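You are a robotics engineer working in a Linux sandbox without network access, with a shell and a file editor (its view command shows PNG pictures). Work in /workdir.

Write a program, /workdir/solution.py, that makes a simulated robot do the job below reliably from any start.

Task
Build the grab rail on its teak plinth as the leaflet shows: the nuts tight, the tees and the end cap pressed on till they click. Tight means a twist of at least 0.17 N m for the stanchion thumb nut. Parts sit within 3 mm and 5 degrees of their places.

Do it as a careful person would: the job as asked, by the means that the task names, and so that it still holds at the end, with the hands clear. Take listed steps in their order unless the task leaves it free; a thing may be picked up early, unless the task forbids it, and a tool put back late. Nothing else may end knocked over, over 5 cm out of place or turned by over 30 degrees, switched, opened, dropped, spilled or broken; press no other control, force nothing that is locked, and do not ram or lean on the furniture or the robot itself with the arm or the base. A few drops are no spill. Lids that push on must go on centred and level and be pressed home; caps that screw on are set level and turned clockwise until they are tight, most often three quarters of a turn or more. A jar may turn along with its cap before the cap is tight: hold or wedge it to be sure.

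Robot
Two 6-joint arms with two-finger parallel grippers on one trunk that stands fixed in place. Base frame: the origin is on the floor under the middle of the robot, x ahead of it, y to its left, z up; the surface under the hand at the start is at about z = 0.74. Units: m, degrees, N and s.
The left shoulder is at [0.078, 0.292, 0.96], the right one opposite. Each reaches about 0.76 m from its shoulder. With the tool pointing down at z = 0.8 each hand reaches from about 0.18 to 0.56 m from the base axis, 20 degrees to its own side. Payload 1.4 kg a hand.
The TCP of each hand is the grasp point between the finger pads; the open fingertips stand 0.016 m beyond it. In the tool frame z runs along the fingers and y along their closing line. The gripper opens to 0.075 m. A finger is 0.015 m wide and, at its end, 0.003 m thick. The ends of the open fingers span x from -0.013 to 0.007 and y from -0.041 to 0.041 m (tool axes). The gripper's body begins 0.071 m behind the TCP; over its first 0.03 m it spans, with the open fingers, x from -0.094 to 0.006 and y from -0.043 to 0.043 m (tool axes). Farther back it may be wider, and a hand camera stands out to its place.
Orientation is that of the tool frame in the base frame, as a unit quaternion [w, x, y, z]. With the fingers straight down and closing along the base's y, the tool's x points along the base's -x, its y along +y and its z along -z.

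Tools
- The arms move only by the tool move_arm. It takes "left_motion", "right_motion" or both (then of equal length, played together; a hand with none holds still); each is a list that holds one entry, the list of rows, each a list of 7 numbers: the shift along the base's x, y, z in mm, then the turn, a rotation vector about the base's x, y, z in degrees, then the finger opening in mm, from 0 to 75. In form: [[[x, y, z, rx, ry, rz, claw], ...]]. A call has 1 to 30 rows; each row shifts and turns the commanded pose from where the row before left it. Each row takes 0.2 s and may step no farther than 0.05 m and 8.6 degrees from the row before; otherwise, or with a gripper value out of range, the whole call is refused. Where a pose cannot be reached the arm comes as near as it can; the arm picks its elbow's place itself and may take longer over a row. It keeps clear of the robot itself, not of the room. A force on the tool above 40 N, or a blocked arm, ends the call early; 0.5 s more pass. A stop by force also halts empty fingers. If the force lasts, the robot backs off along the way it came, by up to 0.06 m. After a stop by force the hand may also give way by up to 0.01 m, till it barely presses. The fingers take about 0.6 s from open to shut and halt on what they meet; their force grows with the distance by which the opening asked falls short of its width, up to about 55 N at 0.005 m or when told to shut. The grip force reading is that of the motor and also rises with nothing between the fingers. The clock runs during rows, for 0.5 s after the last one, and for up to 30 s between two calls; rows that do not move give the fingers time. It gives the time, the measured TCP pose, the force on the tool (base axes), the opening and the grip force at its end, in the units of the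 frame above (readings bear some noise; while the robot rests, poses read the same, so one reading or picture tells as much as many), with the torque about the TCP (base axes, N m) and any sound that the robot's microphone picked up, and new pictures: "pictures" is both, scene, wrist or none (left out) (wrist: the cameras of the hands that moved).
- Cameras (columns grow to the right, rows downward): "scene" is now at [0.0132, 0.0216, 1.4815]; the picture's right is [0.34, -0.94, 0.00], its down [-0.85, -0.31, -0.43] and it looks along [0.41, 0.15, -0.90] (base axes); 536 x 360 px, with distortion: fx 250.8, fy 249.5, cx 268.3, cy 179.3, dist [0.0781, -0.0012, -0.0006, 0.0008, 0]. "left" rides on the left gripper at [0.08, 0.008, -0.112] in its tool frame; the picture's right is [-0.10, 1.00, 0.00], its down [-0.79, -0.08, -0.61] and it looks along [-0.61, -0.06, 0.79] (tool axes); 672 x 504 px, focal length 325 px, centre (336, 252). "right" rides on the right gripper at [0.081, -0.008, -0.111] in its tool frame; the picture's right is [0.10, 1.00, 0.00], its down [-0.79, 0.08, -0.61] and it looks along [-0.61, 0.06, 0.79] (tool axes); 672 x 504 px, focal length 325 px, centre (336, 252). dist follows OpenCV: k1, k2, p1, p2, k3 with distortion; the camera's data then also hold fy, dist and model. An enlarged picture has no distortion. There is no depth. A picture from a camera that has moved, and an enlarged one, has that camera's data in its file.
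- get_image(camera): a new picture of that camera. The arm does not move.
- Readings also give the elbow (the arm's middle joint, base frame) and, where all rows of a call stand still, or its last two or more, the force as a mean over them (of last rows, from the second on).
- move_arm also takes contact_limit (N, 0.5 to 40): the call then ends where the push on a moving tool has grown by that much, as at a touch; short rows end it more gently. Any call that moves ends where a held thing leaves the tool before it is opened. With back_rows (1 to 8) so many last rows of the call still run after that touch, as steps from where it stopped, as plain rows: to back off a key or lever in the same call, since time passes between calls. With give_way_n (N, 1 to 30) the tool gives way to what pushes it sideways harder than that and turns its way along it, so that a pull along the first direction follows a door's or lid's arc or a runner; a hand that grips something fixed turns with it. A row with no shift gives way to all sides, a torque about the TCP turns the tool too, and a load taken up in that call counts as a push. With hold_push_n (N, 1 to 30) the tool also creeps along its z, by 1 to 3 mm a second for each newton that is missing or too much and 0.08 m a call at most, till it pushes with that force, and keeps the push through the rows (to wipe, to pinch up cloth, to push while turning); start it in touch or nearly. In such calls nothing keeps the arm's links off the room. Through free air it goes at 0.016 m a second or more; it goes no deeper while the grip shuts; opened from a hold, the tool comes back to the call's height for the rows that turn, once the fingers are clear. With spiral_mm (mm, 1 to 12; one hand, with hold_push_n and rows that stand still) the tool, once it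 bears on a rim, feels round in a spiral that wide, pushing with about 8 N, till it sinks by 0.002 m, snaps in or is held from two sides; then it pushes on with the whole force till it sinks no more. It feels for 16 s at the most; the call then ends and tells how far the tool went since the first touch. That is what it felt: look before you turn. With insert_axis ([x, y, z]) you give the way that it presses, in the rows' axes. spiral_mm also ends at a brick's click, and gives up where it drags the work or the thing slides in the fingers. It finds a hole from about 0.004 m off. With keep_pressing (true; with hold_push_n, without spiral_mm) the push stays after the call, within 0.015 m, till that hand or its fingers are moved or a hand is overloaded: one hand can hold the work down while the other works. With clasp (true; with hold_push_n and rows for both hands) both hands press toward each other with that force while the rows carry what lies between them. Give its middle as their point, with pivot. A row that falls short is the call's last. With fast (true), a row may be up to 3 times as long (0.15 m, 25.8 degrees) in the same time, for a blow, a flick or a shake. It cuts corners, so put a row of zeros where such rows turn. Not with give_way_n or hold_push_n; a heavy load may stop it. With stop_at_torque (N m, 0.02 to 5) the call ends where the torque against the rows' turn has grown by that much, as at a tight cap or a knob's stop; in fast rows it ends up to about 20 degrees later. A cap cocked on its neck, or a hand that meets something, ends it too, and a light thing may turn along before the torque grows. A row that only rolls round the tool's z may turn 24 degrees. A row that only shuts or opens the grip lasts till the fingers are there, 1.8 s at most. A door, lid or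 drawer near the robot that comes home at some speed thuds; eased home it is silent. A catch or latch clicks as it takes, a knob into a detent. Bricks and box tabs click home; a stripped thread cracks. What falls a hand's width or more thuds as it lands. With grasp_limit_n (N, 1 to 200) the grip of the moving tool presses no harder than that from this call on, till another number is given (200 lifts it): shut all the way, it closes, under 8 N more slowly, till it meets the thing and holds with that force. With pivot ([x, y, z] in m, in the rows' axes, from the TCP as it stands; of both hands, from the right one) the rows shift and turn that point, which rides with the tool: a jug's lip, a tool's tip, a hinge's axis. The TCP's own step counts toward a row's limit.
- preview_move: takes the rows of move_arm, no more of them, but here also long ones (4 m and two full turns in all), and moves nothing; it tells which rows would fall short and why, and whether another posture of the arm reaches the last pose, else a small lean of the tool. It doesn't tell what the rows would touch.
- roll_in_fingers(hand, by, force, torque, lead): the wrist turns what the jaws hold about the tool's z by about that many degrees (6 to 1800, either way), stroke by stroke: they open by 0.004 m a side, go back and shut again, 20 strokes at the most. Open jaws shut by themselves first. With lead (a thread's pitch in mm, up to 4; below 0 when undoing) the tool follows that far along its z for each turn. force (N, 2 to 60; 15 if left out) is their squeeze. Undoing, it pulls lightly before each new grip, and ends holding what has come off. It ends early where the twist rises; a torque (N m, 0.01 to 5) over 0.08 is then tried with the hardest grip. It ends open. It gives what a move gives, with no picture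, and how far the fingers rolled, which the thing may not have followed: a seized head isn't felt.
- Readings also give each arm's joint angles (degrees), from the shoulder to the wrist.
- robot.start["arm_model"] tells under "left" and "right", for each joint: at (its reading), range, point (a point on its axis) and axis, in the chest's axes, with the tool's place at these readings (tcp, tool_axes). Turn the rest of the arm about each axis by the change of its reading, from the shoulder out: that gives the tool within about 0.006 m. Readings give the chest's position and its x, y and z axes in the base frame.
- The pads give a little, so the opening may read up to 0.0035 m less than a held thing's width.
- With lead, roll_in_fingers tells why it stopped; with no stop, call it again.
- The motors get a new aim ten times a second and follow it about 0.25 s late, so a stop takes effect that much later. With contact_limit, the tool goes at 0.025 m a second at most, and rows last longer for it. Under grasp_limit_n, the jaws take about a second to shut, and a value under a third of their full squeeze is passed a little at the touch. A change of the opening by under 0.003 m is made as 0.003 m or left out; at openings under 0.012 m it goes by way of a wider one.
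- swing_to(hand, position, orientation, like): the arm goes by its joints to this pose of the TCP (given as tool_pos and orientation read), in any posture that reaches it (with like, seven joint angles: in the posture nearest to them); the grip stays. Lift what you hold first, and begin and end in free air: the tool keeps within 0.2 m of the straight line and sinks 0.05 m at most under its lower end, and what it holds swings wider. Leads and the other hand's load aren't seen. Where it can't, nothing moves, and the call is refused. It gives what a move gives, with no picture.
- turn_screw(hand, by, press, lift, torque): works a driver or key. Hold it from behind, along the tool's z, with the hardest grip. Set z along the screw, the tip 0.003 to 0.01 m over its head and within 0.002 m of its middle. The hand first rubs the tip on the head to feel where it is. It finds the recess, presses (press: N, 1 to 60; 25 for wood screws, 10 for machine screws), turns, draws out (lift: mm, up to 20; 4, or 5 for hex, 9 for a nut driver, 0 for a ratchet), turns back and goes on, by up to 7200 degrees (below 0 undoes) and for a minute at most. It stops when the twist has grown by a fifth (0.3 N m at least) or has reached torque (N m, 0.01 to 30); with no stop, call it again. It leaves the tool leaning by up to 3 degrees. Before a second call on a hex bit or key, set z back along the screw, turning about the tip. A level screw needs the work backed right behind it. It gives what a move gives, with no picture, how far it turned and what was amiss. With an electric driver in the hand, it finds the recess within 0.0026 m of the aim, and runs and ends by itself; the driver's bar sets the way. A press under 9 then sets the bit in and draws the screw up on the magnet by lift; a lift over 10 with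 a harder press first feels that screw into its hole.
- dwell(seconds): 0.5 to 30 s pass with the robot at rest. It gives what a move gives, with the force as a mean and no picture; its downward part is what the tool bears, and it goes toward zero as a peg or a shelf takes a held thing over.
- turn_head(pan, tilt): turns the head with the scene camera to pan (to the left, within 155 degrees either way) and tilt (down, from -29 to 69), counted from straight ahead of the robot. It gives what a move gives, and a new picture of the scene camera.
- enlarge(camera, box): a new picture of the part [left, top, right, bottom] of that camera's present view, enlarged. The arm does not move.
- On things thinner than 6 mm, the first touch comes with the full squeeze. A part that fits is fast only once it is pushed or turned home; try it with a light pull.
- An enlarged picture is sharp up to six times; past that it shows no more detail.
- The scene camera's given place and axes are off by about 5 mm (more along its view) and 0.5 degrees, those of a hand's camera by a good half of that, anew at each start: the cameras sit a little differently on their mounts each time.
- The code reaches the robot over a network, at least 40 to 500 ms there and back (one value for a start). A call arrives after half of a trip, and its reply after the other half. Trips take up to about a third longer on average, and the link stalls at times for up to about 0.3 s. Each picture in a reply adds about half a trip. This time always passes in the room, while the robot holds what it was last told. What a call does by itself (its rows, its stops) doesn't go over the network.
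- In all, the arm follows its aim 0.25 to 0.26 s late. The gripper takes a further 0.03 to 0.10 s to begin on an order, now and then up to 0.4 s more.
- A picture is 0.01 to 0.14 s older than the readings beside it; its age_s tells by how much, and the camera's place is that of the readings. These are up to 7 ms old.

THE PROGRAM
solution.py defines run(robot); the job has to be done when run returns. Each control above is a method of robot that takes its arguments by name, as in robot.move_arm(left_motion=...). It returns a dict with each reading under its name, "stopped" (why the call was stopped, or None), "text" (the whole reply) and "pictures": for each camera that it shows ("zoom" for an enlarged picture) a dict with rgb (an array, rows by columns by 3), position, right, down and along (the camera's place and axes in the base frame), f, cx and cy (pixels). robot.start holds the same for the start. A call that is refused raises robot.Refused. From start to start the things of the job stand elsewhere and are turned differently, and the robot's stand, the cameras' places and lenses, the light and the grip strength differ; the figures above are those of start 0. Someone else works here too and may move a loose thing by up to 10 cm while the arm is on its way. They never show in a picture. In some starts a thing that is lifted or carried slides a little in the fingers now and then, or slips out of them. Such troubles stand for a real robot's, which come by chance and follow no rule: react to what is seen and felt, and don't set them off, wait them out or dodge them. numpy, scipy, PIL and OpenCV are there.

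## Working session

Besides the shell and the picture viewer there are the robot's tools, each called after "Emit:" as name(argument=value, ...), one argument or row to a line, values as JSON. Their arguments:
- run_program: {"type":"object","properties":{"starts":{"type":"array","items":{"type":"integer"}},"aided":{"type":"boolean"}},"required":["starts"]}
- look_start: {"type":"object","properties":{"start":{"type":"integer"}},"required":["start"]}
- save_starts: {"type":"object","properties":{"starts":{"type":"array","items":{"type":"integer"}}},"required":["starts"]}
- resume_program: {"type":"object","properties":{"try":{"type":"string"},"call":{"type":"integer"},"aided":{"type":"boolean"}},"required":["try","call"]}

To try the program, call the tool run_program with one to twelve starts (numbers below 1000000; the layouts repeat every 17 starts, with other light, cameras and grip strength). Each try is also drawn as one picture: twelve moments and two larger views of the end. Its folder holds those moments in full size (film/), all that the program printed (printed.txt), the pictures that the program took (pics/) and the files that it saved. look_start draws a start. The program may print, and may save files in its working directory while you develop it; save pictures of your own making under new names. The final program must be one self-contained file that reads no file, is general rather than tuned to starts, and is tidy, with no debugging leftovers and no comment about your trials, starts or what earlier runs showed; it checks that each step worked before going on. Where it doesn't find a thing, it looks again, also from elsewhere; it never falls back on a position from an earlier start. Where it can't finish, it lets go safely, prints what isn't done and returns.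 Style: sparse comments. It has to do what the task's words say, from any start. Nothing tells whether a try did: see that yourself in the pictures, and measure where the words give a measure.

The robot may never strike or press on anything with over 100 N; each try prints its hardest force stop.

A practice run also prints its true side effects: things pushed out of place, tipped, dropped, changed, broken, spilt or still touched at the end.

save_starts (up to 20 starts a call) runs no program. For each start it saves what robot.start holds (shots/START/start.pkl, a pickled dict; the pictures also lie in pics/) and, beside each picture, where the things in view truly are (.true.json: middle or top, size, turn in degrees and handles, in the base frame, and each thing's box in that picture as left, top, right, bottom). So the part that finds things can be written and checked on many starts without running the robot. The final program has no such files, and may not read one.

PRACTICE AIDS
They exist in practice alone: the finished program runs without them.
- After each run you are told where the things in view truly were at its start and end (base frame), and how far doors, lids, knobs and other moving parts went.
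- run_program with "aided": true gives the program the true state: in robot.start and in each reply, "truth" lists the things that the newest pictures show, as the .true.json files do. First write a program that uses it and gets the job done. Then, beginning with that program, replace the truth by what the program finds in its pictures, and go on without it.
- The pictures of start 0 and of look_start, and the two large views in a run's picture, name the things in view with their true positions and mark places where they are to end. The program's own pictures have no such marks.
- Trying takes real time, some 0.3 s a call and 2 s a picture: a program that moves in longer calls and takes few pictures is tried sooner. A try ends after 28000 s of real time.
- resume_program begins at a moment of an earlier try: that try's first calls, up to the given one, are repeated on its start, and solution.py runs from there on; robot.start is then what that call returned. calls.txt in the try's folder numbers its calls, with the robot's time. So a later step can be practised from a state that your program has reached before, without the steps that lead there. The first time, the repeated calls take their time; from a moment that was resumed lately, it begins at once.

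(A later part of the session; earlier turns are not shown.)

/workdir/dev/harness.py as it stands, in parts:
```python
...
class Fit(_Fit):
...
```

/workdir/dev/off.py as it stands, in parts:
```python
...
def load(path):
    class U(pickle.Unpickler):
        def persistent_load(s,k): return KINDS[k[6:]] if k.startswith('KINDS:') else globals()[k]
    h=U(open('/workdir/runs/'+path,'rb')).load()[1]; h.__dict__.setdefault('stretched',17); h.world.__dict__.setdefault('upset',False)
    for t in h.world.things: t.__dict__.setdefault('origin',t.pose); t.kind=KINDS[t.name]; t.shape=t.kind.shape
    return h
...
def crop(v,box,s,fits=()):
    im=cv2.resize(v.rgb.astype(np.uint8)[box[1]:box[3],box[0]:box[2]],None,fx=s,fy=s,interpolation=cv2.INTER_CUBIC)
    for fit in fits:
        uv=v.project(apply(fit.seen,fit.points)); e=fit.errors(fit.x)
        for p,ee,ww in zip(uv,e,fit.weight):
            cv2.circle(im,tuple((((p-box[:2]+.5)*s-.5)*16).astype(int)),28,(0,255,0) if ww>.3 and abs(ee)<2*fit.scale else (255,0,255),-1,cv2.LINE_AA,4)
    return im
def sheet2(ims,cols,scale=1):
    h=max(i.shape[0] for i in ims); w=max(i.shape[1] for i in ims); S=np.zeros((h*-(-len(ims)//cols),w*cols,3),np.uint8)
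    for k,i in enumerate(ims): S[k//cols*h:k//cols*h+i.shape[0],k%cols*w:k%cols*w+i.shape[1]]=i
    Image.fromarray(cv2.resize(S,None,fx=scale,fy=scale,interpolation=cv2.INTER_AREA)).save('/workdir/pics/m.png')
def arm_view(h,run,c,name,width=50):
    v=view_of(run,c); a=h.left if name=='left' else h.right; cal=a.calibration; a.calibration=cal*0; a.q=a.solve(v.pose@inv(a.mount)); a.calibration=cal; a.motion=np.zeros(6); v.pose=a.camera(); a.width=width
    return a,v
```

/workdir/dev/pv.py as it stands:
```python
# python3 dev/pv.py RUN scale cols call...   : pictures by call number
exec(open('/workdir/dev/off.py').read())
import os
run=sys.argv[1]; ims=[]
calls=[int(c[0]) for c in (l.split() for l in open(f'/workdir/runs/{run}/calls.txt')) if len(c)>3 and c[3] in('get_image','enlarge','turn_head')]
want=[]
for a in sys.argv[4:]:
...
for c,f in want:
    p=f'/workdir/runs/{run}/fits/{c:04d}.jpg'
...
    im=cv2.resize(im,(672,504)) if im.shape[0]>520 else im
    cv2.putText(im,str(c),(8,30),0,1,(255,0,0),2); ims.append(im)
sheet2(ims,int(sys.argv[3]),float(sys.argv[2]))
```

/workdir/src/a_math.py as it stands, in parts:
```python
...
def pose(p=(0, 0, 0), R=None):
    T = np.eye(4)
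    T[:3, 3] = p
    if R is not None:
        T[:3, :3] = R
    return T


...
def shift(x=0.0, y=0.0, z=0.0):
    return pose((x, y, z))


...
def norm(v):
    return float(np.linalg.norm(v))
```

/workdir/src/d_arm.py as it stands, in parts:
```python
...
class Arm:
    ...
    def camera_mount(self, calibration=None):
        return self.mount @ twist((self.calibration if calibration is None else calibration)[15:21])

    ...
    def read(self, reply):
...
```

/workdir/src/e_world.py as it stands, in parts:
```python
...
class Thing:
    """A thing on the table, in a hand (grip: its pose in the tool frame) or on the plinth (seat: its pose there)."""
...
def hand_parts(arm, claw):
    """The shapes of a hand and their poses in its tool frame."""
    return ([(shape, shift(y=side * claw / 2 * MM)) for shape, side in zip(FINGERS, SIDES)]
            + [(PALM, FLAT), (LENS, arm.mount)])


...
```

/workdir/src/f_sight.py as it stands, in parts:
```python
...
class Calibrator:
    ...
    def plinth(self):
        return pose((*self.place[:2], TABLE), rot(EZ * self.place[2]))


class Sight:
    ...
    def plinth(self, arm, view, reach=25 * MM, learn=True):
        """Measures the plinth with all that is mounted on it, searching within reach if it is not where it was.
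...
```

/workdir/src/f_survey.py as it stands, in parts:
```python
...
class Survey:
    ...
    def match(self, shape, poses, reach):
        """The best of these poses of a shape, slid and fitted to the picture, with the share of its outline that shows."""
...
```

```bash
cd /workdir; awk '{n=substr($1,2)+0; if(n>=808&&n<=828) print}' runs/063_start205/all.txt | cut -c1-220; echo;  awk '{n=substr($1,2)+0; if(n>=868&&n<=880) print}' runs/063_start205/all.txt | cut -c1-220; python3 dev/pv.py 063_start205 0.5 4 f818-826 f872-879
```

```text
[808 1549s] shove 116 120.3 [-0.6  4.2 -1.3  0.6  0.   0.4] [1.5 5.1 3.5] [0.  0.6 2.7]
[809 1550s] shove 106 119.1 [-1.1 12.9 -1.4  1.6  0.1  0.7] [-2.6 12.5  7.5] [0.9 0.  1.6]
[810 1552s] shove 116 121.3 [ 0.1  5.  -1.3  2.1  0.1  0.7] [-3.4  8.1  5. ] [1.  1.1 2.8]
[810 1552s] CHECKPOINT 13 810
[812 1555s]    fit cap share 0.97 n 148 [-1.   0.   1.3] [ 0.  -0.3  0. ]
[812 1555s]    fit cap share 0.97 n 148 [ 1.  -6.   1.3] [ 0.  -0.3  0. ]
[812 1555s]    fit cap share 0.43 n 67 [ 3.7  0.6 -1.6] [ 0.   0.1 -0. ]
[812 1555s]    fit cap share 0.43 n 67 [-3.  -5.5 -1.7] [-0.   0.1  0. ]
[812 1555s]    fit cap share 0.57 n 88 [ 3.7  0.2 -2.4] [-0.   0.   0.4]
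[812 1555s]    fit cap share 0.64 n 98 [ 4.2  0.5 -2.8] [-0.   0.   4.5]
[812 1555s]    fit cap share 0.61 n 95 [ 2.1 -5.9 -1.7] [ 0.  -0.  -2.3]
[812 1555s]    ways cap [0.97, 0.39, 0.6]
[814 1556s]    fit cap share 0.95 n 146 [-0.8 -0.6  0.4] [-0.  -0.2  0. ]
[814 1556s]    fit cap share 0.95 n 145 [ 0.2 -1.6  0.5] [-0.  -0.2  0. ]
[814 1556s]    fit cap share 0.41 n 64 [ 3.6 -0.  -1.6] [0.  0.1 0. ]
[814 1556s]    fit cap share 0.42 n 66 [-3.4 -1.2 -1.6] [-0.  0.  0.]
[814 1556s]    fit cap share 0.61 n 94 [ 3.7  0.7 -2.5] [-0.   0.   0.4]
[814 1556s]    fit cap share 0.56 n 86 [ 3.   0.  -1.9] [ 0.   0.  -0.3]
[814 1556s]    fit cap share 0.62 n 95 [ 1.4 -1.5 -1.3] [ 0.  -0.  -2.3]
[814 1556s]    ways cap [0.95, 0.38, 0.58]
[815 1560s]    run 1 [-0.1 -0.4 -0.7] [ -9. -19. -16.  18. -16. -34.]
[816 1560s]    fit cap share 0.98 n 204 [ 0.1 -0.6  0. ] [-0.  -0.4  0. ]
[816 1560s]    fit cap share 0.98 n 204 [ 0.1 -0.6  0. ] [-0.  -0.4  0. ]
[816 1560s]    ways cap [0.98]
[817 1563s] pick cap [2.2 0.2 0.1] [ 0.  -0.7  2.2] [  4.8  27.3 131.2 -11.3  89.3   2.3]
[818 1565s]    run 2 [-1.6 -0.3 -1.1] [ -0. -15. -17.  58.   0. -14.]
[818 1565s] pick again [-1.6 -0.3 -1.1] [-4.   0.2  2.7]
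[822 1573s]    fit plinth share 0.69 n 370 [-2.8  0.4  0.2] [ 0.1 -0.1 -1. ]
[823 1573s]    fit cap share 0.73 n 83 [-0.6 -0.   0.6] [ 0.  -0.6 -0. ]
[823 1573s]    fit cap share 0.75 n 84 [4.2 0.  0.9] [ 0.  -1.1 -0. ]
[823 1573s]    fit cap share 0.68 n 75 [ 3.9  0.  -3.4] [ 0.  -0.9 -0.1]
[823 1573s]    fit cap share 0.68 n 73 [ 3.4  0.1 -7.5] [ 0.  -0.5  0. ]
[823 1573s]    fit cap share 0.73 n 82 [-0.7 -0.   0.7] [ 0. -1.  0.]
[823 1573s]    fit cap share 0.77 n 86 [-0.9  0.  -3.8] [ 0. -1. -0.]
[823 1573s]    fit cap share 0.72 n 79 [-1.4  0.1 -7.7] [ 0.  -0.6 -0. ]
[823 1573s]    fit cap share 0.73 n 83 [-5.6 -0.   0.7] [ 0.  -0.9 -0. ]
[823 1573s]    fit cap share 0.75 n 84 [-5.7  0.  -4.1] [ 0.  -1.1 -0. ]
[823 1573s]    fit cap share 0.09 n 14 [1.3 0.5 0.4] [ 0.  -0.1 -0. ]
[823 1573s]    TRUTH right cap rel [ 0.2 -1.6 -1.6] plinth [-10.7   1.3   2.5] yaw -87
[824 1576s]    run 1 [-0.6 -0.7 -2.6] [13. 78. 36. 48. -3. 93.]
[825 1576s]    fit plinth share 0.69 n 395 [-0.9  1.6  0.7] [ 0.1 -0.2  0.2]
[826 1576s]    fit cap share 0.45 n 51 [-0.1  0.   0.2] [-0.  -0.3  0. ]
[826 1576s]    fit cap share 0.47 n 53 [4.7 0.1 0.6] [ 0.  -1.2 -0. ]
[826 1576s]    fit cap share 0.49 n 54 [ 4.4  0.1 -3.7] [ 0.  -1.8 -0.1]
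[826 1576s]    fit cap share 0.49 n 54 [ 4.   0.  -8.1] [-0.  -2.6 -0.1]
[826 1576s]    fit cap share 0.48 n 54 [-0.2  0.   0.5] [ 0.  -1.  -0.1]
[826 1576s]    fit cap share 0.50 n 56 [-0.4  0.1 -4.1] [-0.  -1.3 -0. ]
[826 1576s]    fit cap share 0.47 n 52 [-0.7  0.1 -8.5] [ 0.  -2.1 -0.1]
[826 1576s]    fit cap share 0.46 n 52 [-5.2  0.   0.3] [-0.  -0.8 -0. ]
[826 1576s]    fit cap share 0.48 n 54 [-5.3  0.1 -4.4] [ 0. -1. -0.]
[826 1576s]    fit cap share 0.17 n 21 [-4.9 -0.7 -1.9] [ 0.  -0.1 -0. ]
[826 1576s] TROUBLE set_cap Missing the cap is not in the fingers as it should be @ set_cap>enter>line_up>_m>measure 

[868 1650s]    run 1 [-2.3 -0.6 -0.5] [12.  9.  4. 57. 23. -6.]
[869 1650s]    fit cap share 0.98 n 204 [-0.1 -0.1  0.3] [ 0.1 -0.3  0. ]
[869 1650s]    fit cap share 0.98 n 204 [ 0.9 -2.1  0.3] [ 0.1 -0.3  0. ]
[869 1650s]    ways cap [0.98]
[870 1653s]    run 2 [-0.2 -0.6 -0.6] [-24. -10.  -2.   6. -36. -16.]
[871 1655s] pick cap [ 0.2 -0.3 -0. ] [-1.9 -0.3  3.2] [ 11.3  26.5 132.8 -12.2  87.3  -0.4]
[875 1663s]    fit plinth share 0.76 n 365 [ 1.  -1.  -0.4] [ 0.  -0.1 -0.1]
[876 1663s]    fit cap share 0.75 n 89 [-1.2 -0.1 -0.1] [-0. -1.  0.]
[876 1663s]    TRUTH right cap rel [-0.4 -1.2 -1.6] plinth [-10.3   0.8   2.2] yaw -90
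[877 1666s]    run 1 [-1.4 -0.7 -1.9] [  8.   2. -25.   2.  41.  -2.]
[878 1666s]    fit plinth share 0.73 n 404 [-0.5  1.3  0.5] [ 0.1 -0.3  0.3]
[879 1666s]    fit cap share 0.49 n 58 [-0.1  0.   0.1] [-0.  -0.3  0. ]
[879 1666s]    fit cap share 0.49 n 58 [4.9 0.  0.3] [-0.  -0.7  0.1]
[879 1666s]    fit cap share 0.46 n 54 [ 4.5  0.  -4. ] [-0.  -1.1  0. ]
[879 1666s]    fit cap share 0.49 n 57 [ 4.3  0.1 -8.5] [-0.  -1.7  0.1]
[879 1666s]    fit cap share 0.49 n 58 [-0.1  0.   0.2] [-0.  -0.6  0. ]
[879 1666s]    fit cap share 0.52 n 61 [-0.3  0.  -4.3] [-0.  -0.9  0.1]
[879 1666s]    fit cap share 0.52 n 61 [-0.6  0.1 -8.7] [-0.1 -1.4  0.1]
[879 1666s]    fit cap share 0.49 n 59 [-5.1  0.   0.1] [-0.  -0.6  0. ]
[879 1666s]    fit cap share 0.50 n 59 [-5.2  0.  -4.6] [ 0.  -0.8 -0. ]
[879 1666s]    fit cap share 0.16 n 21 [-4.9 -0.5 -1.8] [ 0.1 -0.1 -0. ]
[879 1666s] TROUBLE set_cap Missing the cap is not in the fingers as it should be @ set_cap>enter>line_up>_m>measure 
```

View /workdir/pics/m.png

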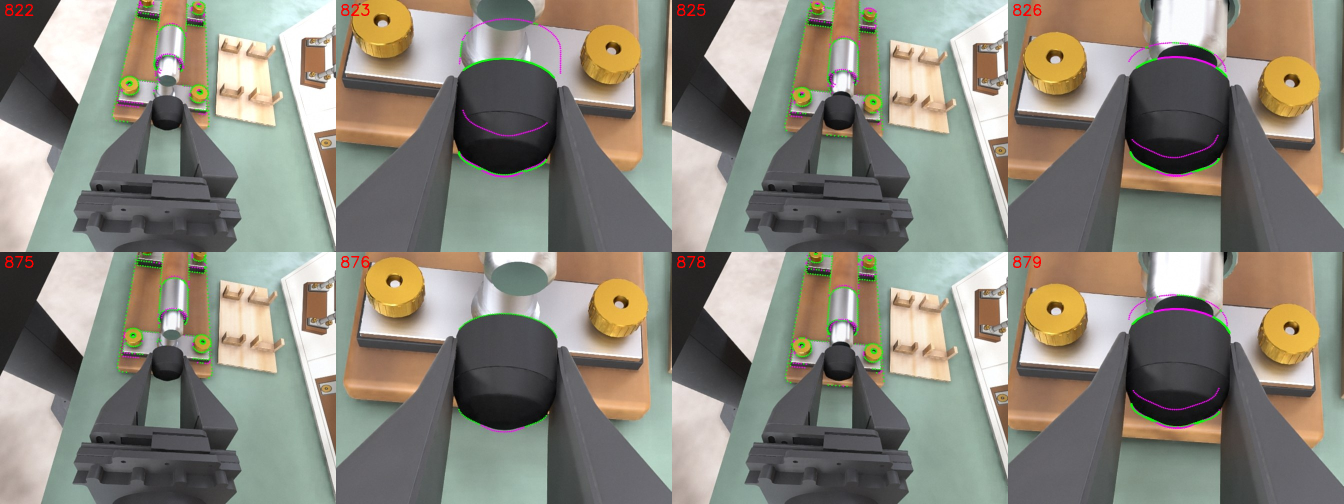

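```bash
cd /workdir; awk '{n=substr($1,2)+0; if(n>=490&&n<=508) print}' runs/063_start205/all.txt | awk '/ fit tee /{c++; if(c>4) next} !/ fit tee /{c=0} {print}' | cut -c1-220; echo;  awk '{n=substr($1,2)+0; if(n>=575&&n<=588) print}' runs/063_start205/all.txt | awk '/ fit tee /{c++; if(c>4) next} !/ fit tee /{c=0} {print}'| cut -c1-220; cat runs/063_start205/printed.txt | tail; ls runs/063_start205
```

```text
[492 1006s]    fit tee share 0.78 n 161 [-0.7 -1.1  0.1] [-0. -0. -0.]
[492 1006s]    fit tee share 0.78 n 160 [ 0.3 -0.1  0.1] [-0.  -0.  -4.1]
[492 1006s]    fit tee share 0.78 n 161 [1.3 1.9 0.1] [-0. -0. -0.]
[492 1006s]    fit share 0.38 n 75 [-0.2 -0.2  1.5] [-0.  -0.1  2.3]
[492 1006s]    fit share 0.38 n 75 [-0.2 -0.2  1.5] [-0.  -0.1 -1.8]
[492 1006s]    fit share 0.42 n 84 [1.1 0.1 0. ] [ 0.  -0.  -0.1]
[492 1006s]    fit tee share 0.11 n 41 [-0.2  0.5 -0.4] [-0.1 -0.  -0. ]
[492 1006s]    fit tee share 0.12 n 44 [-0.2  0.7 -0. ] [-0.  -0.  -0.6]
[492 1006s]    fit tee share 0.07 n 28 [-0.5 -0.4 -0.1] [0.  0.  6.9]
[492 1006s]    fit share 0.13 n 50 [ 1.  -0.4  0. ] [-0.   0.1  0.9]
[492 1006s]    fit share 0.12 n 45 [ 0.1  0.6 -0.4] [ 0.  -0.1  1.4]
[492 1006s]    fit share 0.07 n 26 [-0.6  1.2  0.7] [0.  0.  0.8]
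[492 1006s]    fit tee share 0.27 n 88 [-0.6 -1.5  0.7] [ 0.  -0.   1.5]
[492 1006s]    fit tee share 0.28 n 90 [0.4 0.4 0.8] [-0.  -0.  -2.5]
[492 1006s]    fit tee share 0.08 n 27 [1.  1.7 0.1] [ 0.  0. -5.]
[492 1006s]    fit share 0.14 n 47 [-0.7  0.2 -0.3] [0.1 0.  1.8]
[492 1006s]    fit share 0.15 n 50 [-0.8 -0.   0.1] [0.  0.  1.1]
[492 1006s]    fit share 0.06 n 21 [ 2.6 -0.5 -0. ] [-0.  -0.   1.5]
[492 1006s]    ways tee [0.78, 0.09, 0.24]
[493 1010s]    run 1 [0.1 0.2 1.7] [ -3.  46. -49. -34.   3.   5.]
[494 1010s]    fit tee share 0.73 n 202 [ 0.2  0.9 -0.9] [ 0.1  0.1 -0.3]
[494 1010s]    fit tee share 0.73 n 203 [ 0.2  0.9 -0.9] [0.1 0.1 3.8]
[494 1010s]    fit tee share 0.72 n 201 [ 0.2 -1.1 -0.9] [ 0.   0.2 -0.3]
[494 1010s]    fit share 0.51 n 139 [-0.8 -1.8  1.4] [ 0.   0.1 -0.3]
[494 1010s]    fit share 0.51 n 139 [-0.8 -0.8  1.3] [0.  0.1 3.8]
[494 1010s]    fit share 0.52 n 141 [ 0.1 -0.9  1.5] [ 0.   0.1 -0.3]
[494 1010s]    ways tee [0.73]
[495 1013s]    run 2 [-1.4  0.2 -1.6] [  1. -10. -17.   2. -11. -10.]
[496 1015s] pick tee [0.2 2.4 0.8] [ 2.6 -0.7  2. ] [-6.  61.7 57.  58.3 95.  72.3]
[497 1018s]    run 3 [-1.  -0.3 -2.7] [ -5. -31.  -5.  -6.  22.   8.]
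[497 1018s] pick again [-1.  -0.3 -2.7] [1.5 0.6 1.4]
[501 1024s]    fit plinth share 0.77 n 456 [ 0.1 -2.3  0.6] [-0.3 -0.3 -0.6]
[502 1024s]    fit tee share 0.80 n 180 [ 0.7  0.7 -1.8] [ 0.1 -0.7 -0.1]
[502 1024s]    TRUTH left tee rel [ 0.1  0.6 -2.4] plinth [-10.2   0.    3.2] yaw 0
[503 1027s]    run 1 [-0.7  0.4 -2.4] [  1. -17. -37. -39.   5.   4.]
[504 1027s]    fit plinth share 0.71 n 410 [ 0.5 -0.8 -0.3] [-0.2 -0.4 -0.3]
[505 1027s]    fit tee share 0.88 n 192 [-0.1 -0.1  0.3] [ 0.2 -0.1  0.2]
[505 1027s]    TRUTH left tee rel [-0.2  0.3 -2.6] plinth [-9.6  1.1  2.4] yaw -0
[505 1027s] line_up 0 [-1.1 -1.  21.9 -0.8 -1.  21.7] [ 0.3 -0.2  0.4]
[506 1029s]    run 2 [0.2 0.7 0.8] [ 10. -17.  41.  52.  -1.  13.]
[507 1029s]    fit plinth share 0.74 n 416 [ 0.5 -0.4 -0.3] [-0.1 -0.4 -0.4]
[508 1029s]    fit tee share 0.62 n 139 [ 0.5  0.  -1.3] [ 0.1  0.1 -0.9]
[508 1029s]    fit tee share 0.67 n 146 [ 4.4  0.1 -0.7] [0.2 2.4 0.2]
[508 1029s]    fit tee share 0.60 n 116 [ 1.6  0.  -0.5] [ 0.2 -9.3 -0.1]
[508 1029s]    fit tee share 0.65 n 143 [4.4 0.1 0.2] [ 0.2 -6.5  0.2]
[508 1029s]    TRUTH left tee rel [  5.7   1.1 -11.3] plinth [-9.5  1.4  2.4] yaw -0
[508 1029s] line_up 1 [ 5.6  1.2 15.9  5.5  1.2 16.1] [-0.3 -0.4 -0.1]

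[579 1162s]    fit tee share 0.54 n 107 [ 0.3 -0.1 -2.2] [-0.3 -0.3  0.1]
[579 1162s]    fit tee share 0.62 n 123 [ 0.4 -0.5 -1.6] [ 0.3 -0.2  4. ]
[579 1162s]    fit tee share 0.54 n 107 [-0.7 -0.1 -2.2] [-0.3 -0.3  0.1]
[579 1162s]    fit share 0.60 n 116 [0.2 2.1 0.5] [-0.   0.1  0.1]
[579 1162s]    fit share 0.60 n 117 [0.2 2.1 0.4] [-0.   0.   4.1]
[579 1162s]    fit share 0.60 n 116 [-0.8  0.1  0.5] [-0.   0.   0.1]
[579 1162s]    fit tee share 0.10 n 38 [ 0.2  1.2 -0.4] [ 0.   0.  -2.4]
[579 1162s]    fit tee share 0.12 n 47 [-1.   0.2 -0.9] [-0.   0.1  2.8]
[579 1162s]    fit tee share 0.04 n 15 [ 0.4 -0.5  0.1] [ 0.  -0.  -0.4]
[579 1162s]    fit share 0.11 n 43 [-0.4 -0.2 -0.3] [ 0.1 -0.1 -1.3]
[579 1162s]    fit share 0.14 n 55 [-0.4  0.3  0.2] [ 0.  -0.  -1.5]
[579 1162s]    fit share 0.03 n 14 [ 0.4 -0.3  0.2] [0.  0.  1.6]
[579 1162s]    fit tee share 0.16 n 55 [-2.2  0.4  0.4] [ 0.   0.  -5.2]
[579 1162s]    fit tee share 0.23 n 72 [-0.6  2.2  1.5] [ 0.1  0.  -2. ]
[579 1162s]    fit tee share 0.07 n 20 [ 1.4  0.9 -0.5] [ 0.   0.  -4.6]
[579 1162s]    fit share 0.15 n 50 [-0.1 -0.7 -0.6] [-0.  -0.   3.9]
[579 1162s]    fit share 0.15 n 51 [-1.6  0.6  0.3] [-0.  -0.  -0.5]
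[579 1162s]    fit share 0.08 n 31 [-1.   1.2 -0. ] [-0.  0.  6.]
[579 1162s]    ways tee [0.62, 0.1, 0.19]
[580 1167s]    run 1 [-0.6  0.2 -0. ] [ 15.  22. -28. -21.  26.  13.]
[581 1167s]    fit tee share 0.62 n 168 [ 0.2  0.7 -0.6] [-0.   0.   0.7]
[581 1167s]    fit tee share 0.59 n 160 [ 0.1  0.6 -0.7] [-0.  -0.   4.6]
[581 1167s]    fit tee share 0.62 n 168 [ 0.2 -1.3 -0.6] [-0.   0.   0.7]
[581 1167s]    fit share 0.60 n 157 [-0.8  1.5  1.6] [ 0.  -0.1 -0.3]
[581 1167s]    fit share 0.60 n 157 [-0.8  1.5  1.6] [ 0.  -0.1 -4.4]
[581 1167s]    fit share 0.46 n 120 [-0.2  0.5  0.3] [ 0.2 -0.1 -0.3]
[581 1167s]    ways tee [0.62]
[582 1169s]    run 2 [-1.3 -0.5 -1. ] [-20. -33.  18.  42. -21.  -3.]
[583 1172s] pick tee [ 0.3 -0.9  0. ] [0.2 1.  2.7] [  2.3  31.5 114.4  32.3  90.7 -78.1]
[587 1178s]    fit plinth share 0.72 n 474 [-1.2 -0.8 -0.1] [-0.2 -0.1 -0.2]
[588 1178s]    fit tee share 0.54 n 115 [0.7 0.6 0.4] [ 0.3 -4.   0.7]
[588 1178s]    fit tee share 0.86 n 149 [1.3 0.4 1.8] [-0.   3.4  0.7]
[588 1178s]    TRUTH left tee rel [ 3.3 -0.1 -6.8] plinth [-12.    0.6   2.5] yaw -1
The grab rail is built.
all.txt
calls.txt
ck_1.pkl
ck_10.pkl
ck_11.pkl
ck_12.pkl
ck_13.pkl
ck_14.pkl
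ck_15.pkl
ck_2.pkl
ck_3.pkl
ck_4.pkl
ck_5.pkl
ck_6.pkl
ck_7.pkl
ck_8.pkl
ck_9.pkl
film
film.png
fits
lag.txt
notes.txt
pics
printed.txt
solution.py
```

```bash
cd /workdir; python3 dev/pv.py 063_start205 0.66 3 502 505 508 511 588 591
```

```text
(no output)
```

View /workdir/pics/m.png

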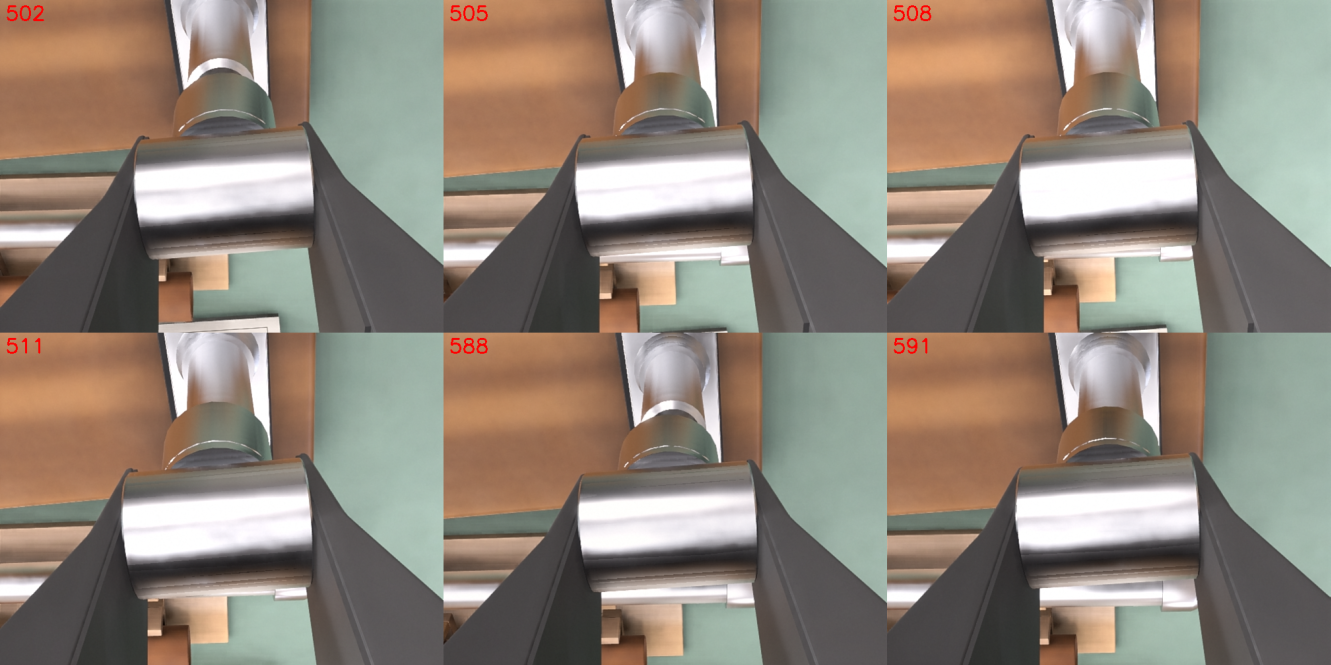

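```bash
cd /workdir; cat dev/off.py; cat dev/pv.py; ls runs/063_start205/pics | head; cat runs/063_start205/pics/$(ls runs/063_start205/pics | grep json | sed -n 100p); sed -n 500,503p runs/063_start205/calls.txt | cut -c1-300; nproc; df -h /workdir | tail -1
```

```text
# offline world from a saved start
exec(open('/workdir/dev/v.py').read())
sys.path.insert(0,'/workdir/dev'); from lay import things as lay_things
_h=open('/workdir/dev/harness.py').read(); exec(_h[_h.index('NAMES='):_h.index('class Spy')])
def note(*a): pass
def lag_log(*a): pass
class Dummy:
    def __init__(s,st): s.start=st
def offline(s):
    st=pickle.load(open(f'/workdir/shots/{s}/start.pkl','rb')); h=Hands(Dummy(st))
    T={}
    for k in (s,s+17):
        for t in lay_things(k): T[t['name'],tuple(np.round(t['centre'],2))]=t
    h.world.things=[Thing(NAMES[t['name']],truth_pose(t)) for t in T.values() if t['name'] in NAMES]
    for t in T.values():
        if t['name'].startswith(('teal','blue')):
            c=np.array(t['centre'])[:2]-(.085*t['name'].startswith('blue'),0); h.world.corner=c-(.07,-.813)
            h.world.clutter=[Shape([Solid(box((c[0]/MM-35,c[0]/MM+205),(c[1]/MM-88,c[1]/MM+88),(740,778)))])]
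    if not h.world.all('rest'): h.world.things.append(Thing('rest',h.world.all('grip')[0].pose@shift(-.029,0,-.029)))
    if not h.world.all('leaflet'): h.world.things.append(Thing('leaflet',h.world.all('rest')[0].pose@shift(.2,.04,0)))
    for a in h.arms: a.q=PARK.copy(); a.aim=PARK.copy(); a.width=75
    return h
def mount(h,names):
    for name,z in (('pad',23),('stanchion',31),('tee',RAIL_HEIGHT)):
        if name in names:
            h.world.things=[t for t in h.world.things if t.name!=name]
            for side in SIDES:
                t=Thing(name,FLAT); t.seat=shift(0,side*.1,z*MM); h.world.things.append(t)
    h.world.settle()
def load(path):
    class U(pickle.Unpickler):
        def persistent_load(s,k): return KINDS[k[6:]] if k.startswith('KINDS:') else globals()[k]
    h=U(open('/workdir/runs/'+path,'rb')).load()[1]; h.__dict__.setdefault('stretched',17); h.world.__dict__.setdefault('upset',False)
    for t in h.world.things: t.__dict__.setdefault('origin',t.pose); t.kind=KINDS[t.name]; t.shape=t.kind.shape
    return h
def built(s,names=('pad','stanchion','tee')):
    h=offline(s); h.__class__=Job; w=h.world
    if w.plinth.pose[0,3]<.29:
        dx=min(.298,w.all('rest')[0].pose[0,3]-.052-.072+.03)-w.plinth.pose[0,3]; w.plinth.pose=pose((w.plinth.pose[0,3]+dx,w.plinth.pose[1,3],TABLE))
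        for n in('rest','tube','grip'): w.all(n)[0].pose[0,3]+=.02
    w.all('leaflet')[0].pose=pose((w.corner[0]+.47,w.plinth.pose[1,3]+.0,TABLE))
    w.things=[t for t in w.things if t.name!='nut']
    mount(h,names); return h
def replay(h,run,pic):
    """Puts the arm where a saved picture was taken; gives its view."""
    j=json.load(open(f'/workdir/runs/{run}/pics/{pic}.json')); j['rgb']=np.array(Image.open(f'/workdir/runs/{run}/pics/{pic}.png').convert('RGB')); v=View(j)
    a=h.left if 'left' in pic else h.right; c=a.calibration; a.calibration=c*0; a.q=a.solve(v.pose@inv(a.mount)); a.calibration=c; a.motion=np.zeros(6); v.pose=a.camera(); return a,v
def pic_of(run,call):
    calls=[l.split() for l in open(f'/workdir/runs/{run}/calls.txt')]; calls=[int(c[0]) for c in calls if len(c)>3 and c[3] in('get_image','enlarge','turn_head')]
    files=sorted((f.split('/')[-1][:-4] for f in glob.glob(f'/workdir/runs/{run}/pics/*.png')),key=lambda f:int(f.split('_')[0]))
    return files[len(files)-len(calls)+calls.index(call)]
def view_of(run,call):
    pic=pic_of(run,call); j=json.load(open(f'/workdir/runs/{run}/pics/{pic}.json')); j['rgb']=np.array(Image.open(f'/workdir/runs/{run}/pics/{pic}.png').convert('RGB')); return View(j)
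def crop(v,box,s,fits=()):
    im=cv2.resize(v.rgb.astype(np.uint8)[box[1]:box[3],box[0]:box[2]],None,fx=s,fy=s,interpolation=cv2.INTER_CUBIC)
    for fit in fits:
        uv=v.project(apply(fit.seen,fit.points)); e=fit.errors(fit.x)
        for p,ee,ww in zip(uv,e,fit.weight):
            cv2.circle(im,tuple((((p-box[:2]+.5)*s-.5)*16).astype(int)),28,(0,255,0) if ww>.3 and abs(ee)<2*fit.scale else (255,0,255),-1,cv2.LINE_AA,4)
    return im
def sheet2(ims,cols,scale=1):
    h=max(i.shape[0] for i in ims); w=max(i.shape[1] for i in ims); S=np.zeros((h*-(-len(ims)//cols),w*cols,3),np.uint8)
    for k,i in enumerate(ims): S[k//cols*h:k//cols*h+i.shape[0],k%cols*w:k%cols*w+i.shape[1]]=i
    Image.fromarray(cv2.resize(S,None,fx=scale,fy=scale,interpolation=cv2.INTER_AREA)).save('/workdir/pics/m.png')
def arm_view(h,run,c,name,width=50):
    v=view_of(run,c); a=h.left if name=='left' else h.right; cal=a.calibration; a.calibration=cal*0; a.q=a.solve(v.pose@inv(a.mount)); a.calibration=cal; a.motion=np.zeros(6); v.pose=a.camera(); a.width=width
    return a,v
# python3 dev/pv.py RUN scale cols call...   : pictures by call number
exec(open('/workdir/dev/off.py').read())
import os
run=sys.argv[1]; ims=[]
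calls=[int(c[0]) for c in (l.split() for l in open(f'/workdir/runs/{run}/calls.txt')) if len(c)>3 and c[3] in('get_image','enlarge','turn_head')]
want=[]
for a in sys.argv[4:]:
    f=a.startswith('f'); a=a.lstrip('f'); lo,hi=(a.split('-')+[a])[:2]; want+=[(c,f) for c in calls if int(lo)<=c<=int(hi)]
for c,f in want:
    p=f'/workdir/runs/{run}/fits/{c:04d}.jpg'
    im=np.array(Image.open(p)) if f and os.path.exists(p) else view_of(run,c).rgb.astype(np.uint8).copy()
    im=cv2.resize(im,(672,504)) if im.shape[0]>520 else im
    cv2.putText(im,str(c),(8,30),0,1,(255,0,0),2); ims.append(im)
sheet2(ims,int(sys.argv[3]),float(sys.argv[2]))
000_left.json
000_left.png
000_right.json
000_right.png
000_scene.json
000_scene.png
006_scene.json
006_scene.png
007_zoom.json
007_zoom.png
{"position": [0.3093, 0.1624, 0.9392], "right": [0.4523, 0.8917, 0.0179], "down": [0.6236, -0.3306, 0.7085], "along": [0.6376, -0.3093, -0.7055], "f": 325.2, "cx": 336.0, "cy": 252.0, "age_s": 0.045}500 1023.5 s move_arm
501 1023.6 s get_image
502 1024.0 s enlarge
503 1026.6 s move_arm
2
/dev/vda        252G  7.1G   75G   9% /
```

```bash
cd /workdir; cat > dev/held_t.py <<'E'
exec(open('/workdir/dev/off.py').read())
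import re
np.set_printoptions(precision=1,suppress=True,linewidth=200)
def cases(run,name):
    out=[];last=None
    for l in open(f'/workdir/runs/{run}/all.txt'):
        m=re.match(r'\[(\d+) \d+s\] +fit (\w+) share',l)
        if m: last=(int(m[1]),m[2])
        m=re.match(r'\[(\d+) \d+s\] +TRUTH (\w+) (\w+) rel \[([^\]]*)\]',l)
        if m and m[3]==name and last==(int(m[1]),name): out.append((int(m[1]),m[2],np.array(m[4].split(),float)))
    return out
def blockers(h,a,thing,mode):
    tool=a.tool(); w=thing.kind.pinches[0][2]
    if mode==0: return [(s,tool@T,2*MM) for s,T in hand_parts(a,w-1)[:3]]
    return [(s,tool@T,0.5*MM) for s,T in hand_parts(a,w+3)[:2]]+[(PALM,tool,2*MM)]
if __name__=='__main__':
    run=sys.argv[1]; h=load(run+'/ck_11.pkl'); ims=[]
    for c,name,rel in cases(run,'tee'):
        a,v=arm_view(h,run,c,name,39); tool=a.tool(); t=Thing('tee',FLAT)
        R=tool[:3,:3].T@h.world.plinth.pose[:3,:3]; R=rot(np.cross(R[:,1],EY)*np.sign(R[1,1]))@R
        ray=np.array([-3,0,3])*MM-a.camera_mount()[:3,3]; ray/=norm(ray)
        print(c,name,rel)
        for mode in (0,1):
            res=[]
            for d in (-8,-4,0,4,8,12):
                grip=pose(np.array([-3,0,3])*MM+ray*d*MM,R); frame=tool@shift(z=6*MM)
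                f=Fit(v,frame,[(TEE,inv(frame)@tool@grip)],np.array([3*MM,1.5*MM,1.5*MM,.7*DEG,2.5*DEG,2*DEG]),(3,1.5,.8,.4),blockers(h,a,t,mode))
                g=inv(tool)@f.pose@inv(frame)@tool@grip
                res.append((f.share,f.count,g[:3,3]/MM,f))
            print('   ',mode,' '.join('%.2f/%3.0f(%4.1f,%4.1f)'%(s,n,g[0],g[2]) for s,n,g,_ in res))
        ims.append(crop(v,(0,0,*v.size),1,[max(res,key=lambda r:r[0])[3]]))
    sheet2(ims[:12],4,.5)
E
python3 dev/held_t.py 063_start205
```

```text
502 left [ 0.1  0.6 -2.4]
    0 0.59/132(-1.1,-0.9) 0.66/146(-1.2,-0.8) 0.73/139(-4.7, 3.2) 0.69/117(-7.1, 7.4) 0.69/118(-7.1, 7.5) 0.52/ 88(-10.5,13.6)
    1 0.62/178(-1.3,-0.7) 0.67/190(-1.5,-0.5) 0.64/182(-1.5,-0.4) 0.49/136(-2.2, 1.1) 0.47/127(-7.1, 7.5) 0.48/128(-8.8,10.4)
505 left [-0.2  0.3 -2.6]
    0 0.65/143(-1.2,-0.8) 0.66/144(-1.3,-0.6) 0.72/134(-4.8, 3.3) 0.70/119(-7.2, 7.6) 0.73/122(-7.3, 7.7) 0.57/ 94(-10.7,13.9)
    1 0.66/185(-1.3,-0.6) 0.68/190(-1.4,-0.5) 0.65/183(-1.5,-0.3) 0.41/106(-5.3, 4.7) 0.57/128(-7.2, 7.7) 0.35/ 74(-9.4,12.0)
508 left [  5.7   1.1 -11.3]
    0 0.62/137(-1.1,-0.9) 0.56/123(-1.4,-1.3) 0.71/133(-4.7, 3.2) 0.72/122(-7.1, 7.4) 0.71/119(-7.2, 7.6) 0.56/ 93(-10.6,13.8)
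    1 0.62/175(-1.2,-0.8) 0.62/175(-1.2,-0.7) 0.50/141(-2.3,-0.4) 0.57/133(-6.9, 7.3) 0.59/132(-7.1, 7.5) 0.45/ 97(-8.9,10.8)
511 left [  5.1   0.2 -11.7]
    0 0.64/152(-1.2,-1.0) 0.58/135(-1.5,-1.3) 0.52/116(-2.8, 1.6) 0.74/133(-7.1, 7.4) 0.73/131(-7.1, 7.5) 0.57/101(-10.2,12.9)
    1 0.64/192(-1.2,-0.9) 0.49/148(-2.1,-0.4) 0.51/150(-2.2, 0.7) 0.56/142(-7.0, 7.4) 0.56/138(-7.2, 7.5) 0.40/ 95(-8.9,10.1)
514 left [ 5.3 -0.2 -9.3]
    0 0.68/161(-1.9,-1.8) 0.82/194(-1.9,-1.8) 0.73/150(-4.5, 2.7) 0.73/149(-4.6, 2.9) 0.69/124(-7.2, 7.5) 0.61/106(-10.1,12.9)
    1 0.76/231(-1.9,-1.8) 0.77/235(-2.0,-1.7) 0.76/231(-2.1,-1.6) 0.63/166(-4.5, 2.8) 0.52/127(-7.2, 7.5) 0.50/140(-8.6,10.1)
588 left [ 3.3 -0.1 -6.8]
    0 0.87/188(-2.1, 0.7) 0.86/186(-2.2, 0.8) 0.86/183(-2.3, 0.9) 0.78/142(-4.9, 5.7) 0.75/123(-8.6,12.4) 0.75/124(-8.7,12.5)
    1 0.79/223(-2.1, 0.7) 0.80/225(-2.2, 0.8) 0.80/225(-2.2, 0.9) 0.79/219(-2.3, 1.0) 0.57/126(-8.5,12.2) 0.48/126(-8.7,12.5)
591 left [ 3.5 -0.4 -5.9]
    0 0.78/174(-1.9, 0.4) 0.80/177(-2.0, 0.5) 0.77/144(-5.2, 4.3) 0.78/140(-5.3, 4.3) 0.69/116(-8.4,12.1) 0.74/126(-12.0,16.3)
    1 0.73/209(-2.0, 0.5) 0.73/210(-2.0, 0.6) 0.71/203(-2.5, 1.1) 0.63/180(-3.3, 2.1) 0.36/ 96(-8.6,11.6) 0.50/132(-12.0,16.3)
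594 left [ 3.1 -0.3 -5.9]
    0 0.87/189(-2.1, 0.7) 0.86/189(-2.2, 0.8) 0.83/180(-2.3, 0.9) 0.54/ 98(-5.2, 5.2) 0.74/123(-8.6,12.3) 0.76/128(-12.1,16.4)
    1 0.77/221(-2.1, 0.7) 0.80/229(-2.2, 0.8) 0.78/224(-2.3, 1.0) 0.70/199(-2.6, 1.3) 0.49/130(-8.6,12.3) 0.51/135(-8.7,12.4)
642 left [ 0.8 -0.9 -2. ]
    0 0.81/175(-2.9, 1.9) 0.81/173(-3.0, 2.0) 0.78/166(-3.1, 2.1) 0.80/169(-3.2, 2.3) 0.78/136(-6.0, 7.4) 0.76/131(-9.0,10.8)
    1 0.76/216(-2.9, 1.9) 0.74/211(-3.0, 2.0) 0.73/208(-3.1, 2.2) 0.74/209(-3.2, 2.3) 0.73/206(-3.4, 2.6) 0.53/145(-8.9,10.7)
645 left [ 0.6 -0.3 -2.4]
    0 0.64/145(-1.1,-1.5) 0.76/164(-3.1, 2.2) 0.76/160(-3.3, 2.4) 0.75/130(-5.9, 7.3) 0.75/128(-6.0, 7.4) 0.49/ 83(-8.8,11.6)
    1 0.74/209(-3.0, 2.1) 0.74/212(-3.1, 2.2) 0.72/203(-3.3, 2.5) 0.73/208(-3.4, 2.6) 0.61/168(-6.0, 7.4) 0.56/154(-6.1, 7.5)
680 right [ 4.6  0.7 -7.5]
    0 0.64/144(-0.9,-1.6) 0.77/164(-2.6, 1.6) 0.75/157(-2.7, 1.9) 0.76/127(-5.7, 7.1) 0.71/115(-9.6,14.2) 0.70/114(-9.7,14.3)
    1 0.54/152(-1.8, 0.2) 0.76/211(-3.1, 2.3) 0.77/217(-3.1, 2.3) 0.78/218(-3.2, 2.4) 0.52/113(-9.5,14.0) 0.50/129(-9.5,14.1)
683 right [ 4.8  0.4 -7.3]
    0 0.54/127(-0.6,-2.7) 0.78/172(-2.6, 1.7) 0.79/169(-3.1, 2.4) 0.44/ 77(-5.0, 7.3) 0.70/117(-9.5,14.0) 0.70/117(-9.6,14.2)
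    1 0.57/166(-1.8, 0.4) 0.77/220(-3.1, 2.4) 0.76/218(-3.1, 2.5) 0.76/219(-3.2, 2.5) 0.55/127(-9.4,13.9) 0.50/132(-9.6,14.1)
686 right [ 4.3 -0.3 -7.4]
    0 0.62/143(-1.0,-1.5) 0.63/138(-2.4, 1.0) 0.74/159(-3.1, 2.3) 0.76/131(-5.7, 7.2) 0.71/118(-9.4,13.9) 0.70/118(-9.6,14.2)
    1 0.65/189(-2.4, 1.3) 0.76/218(-3.2, 2.4) 0.62/178(-3.7, 2.6) 0.76/216(-3.3, 2.5) 0.52/118(-9.2,13.6) 0.50/133(-9.6,14.1)
```

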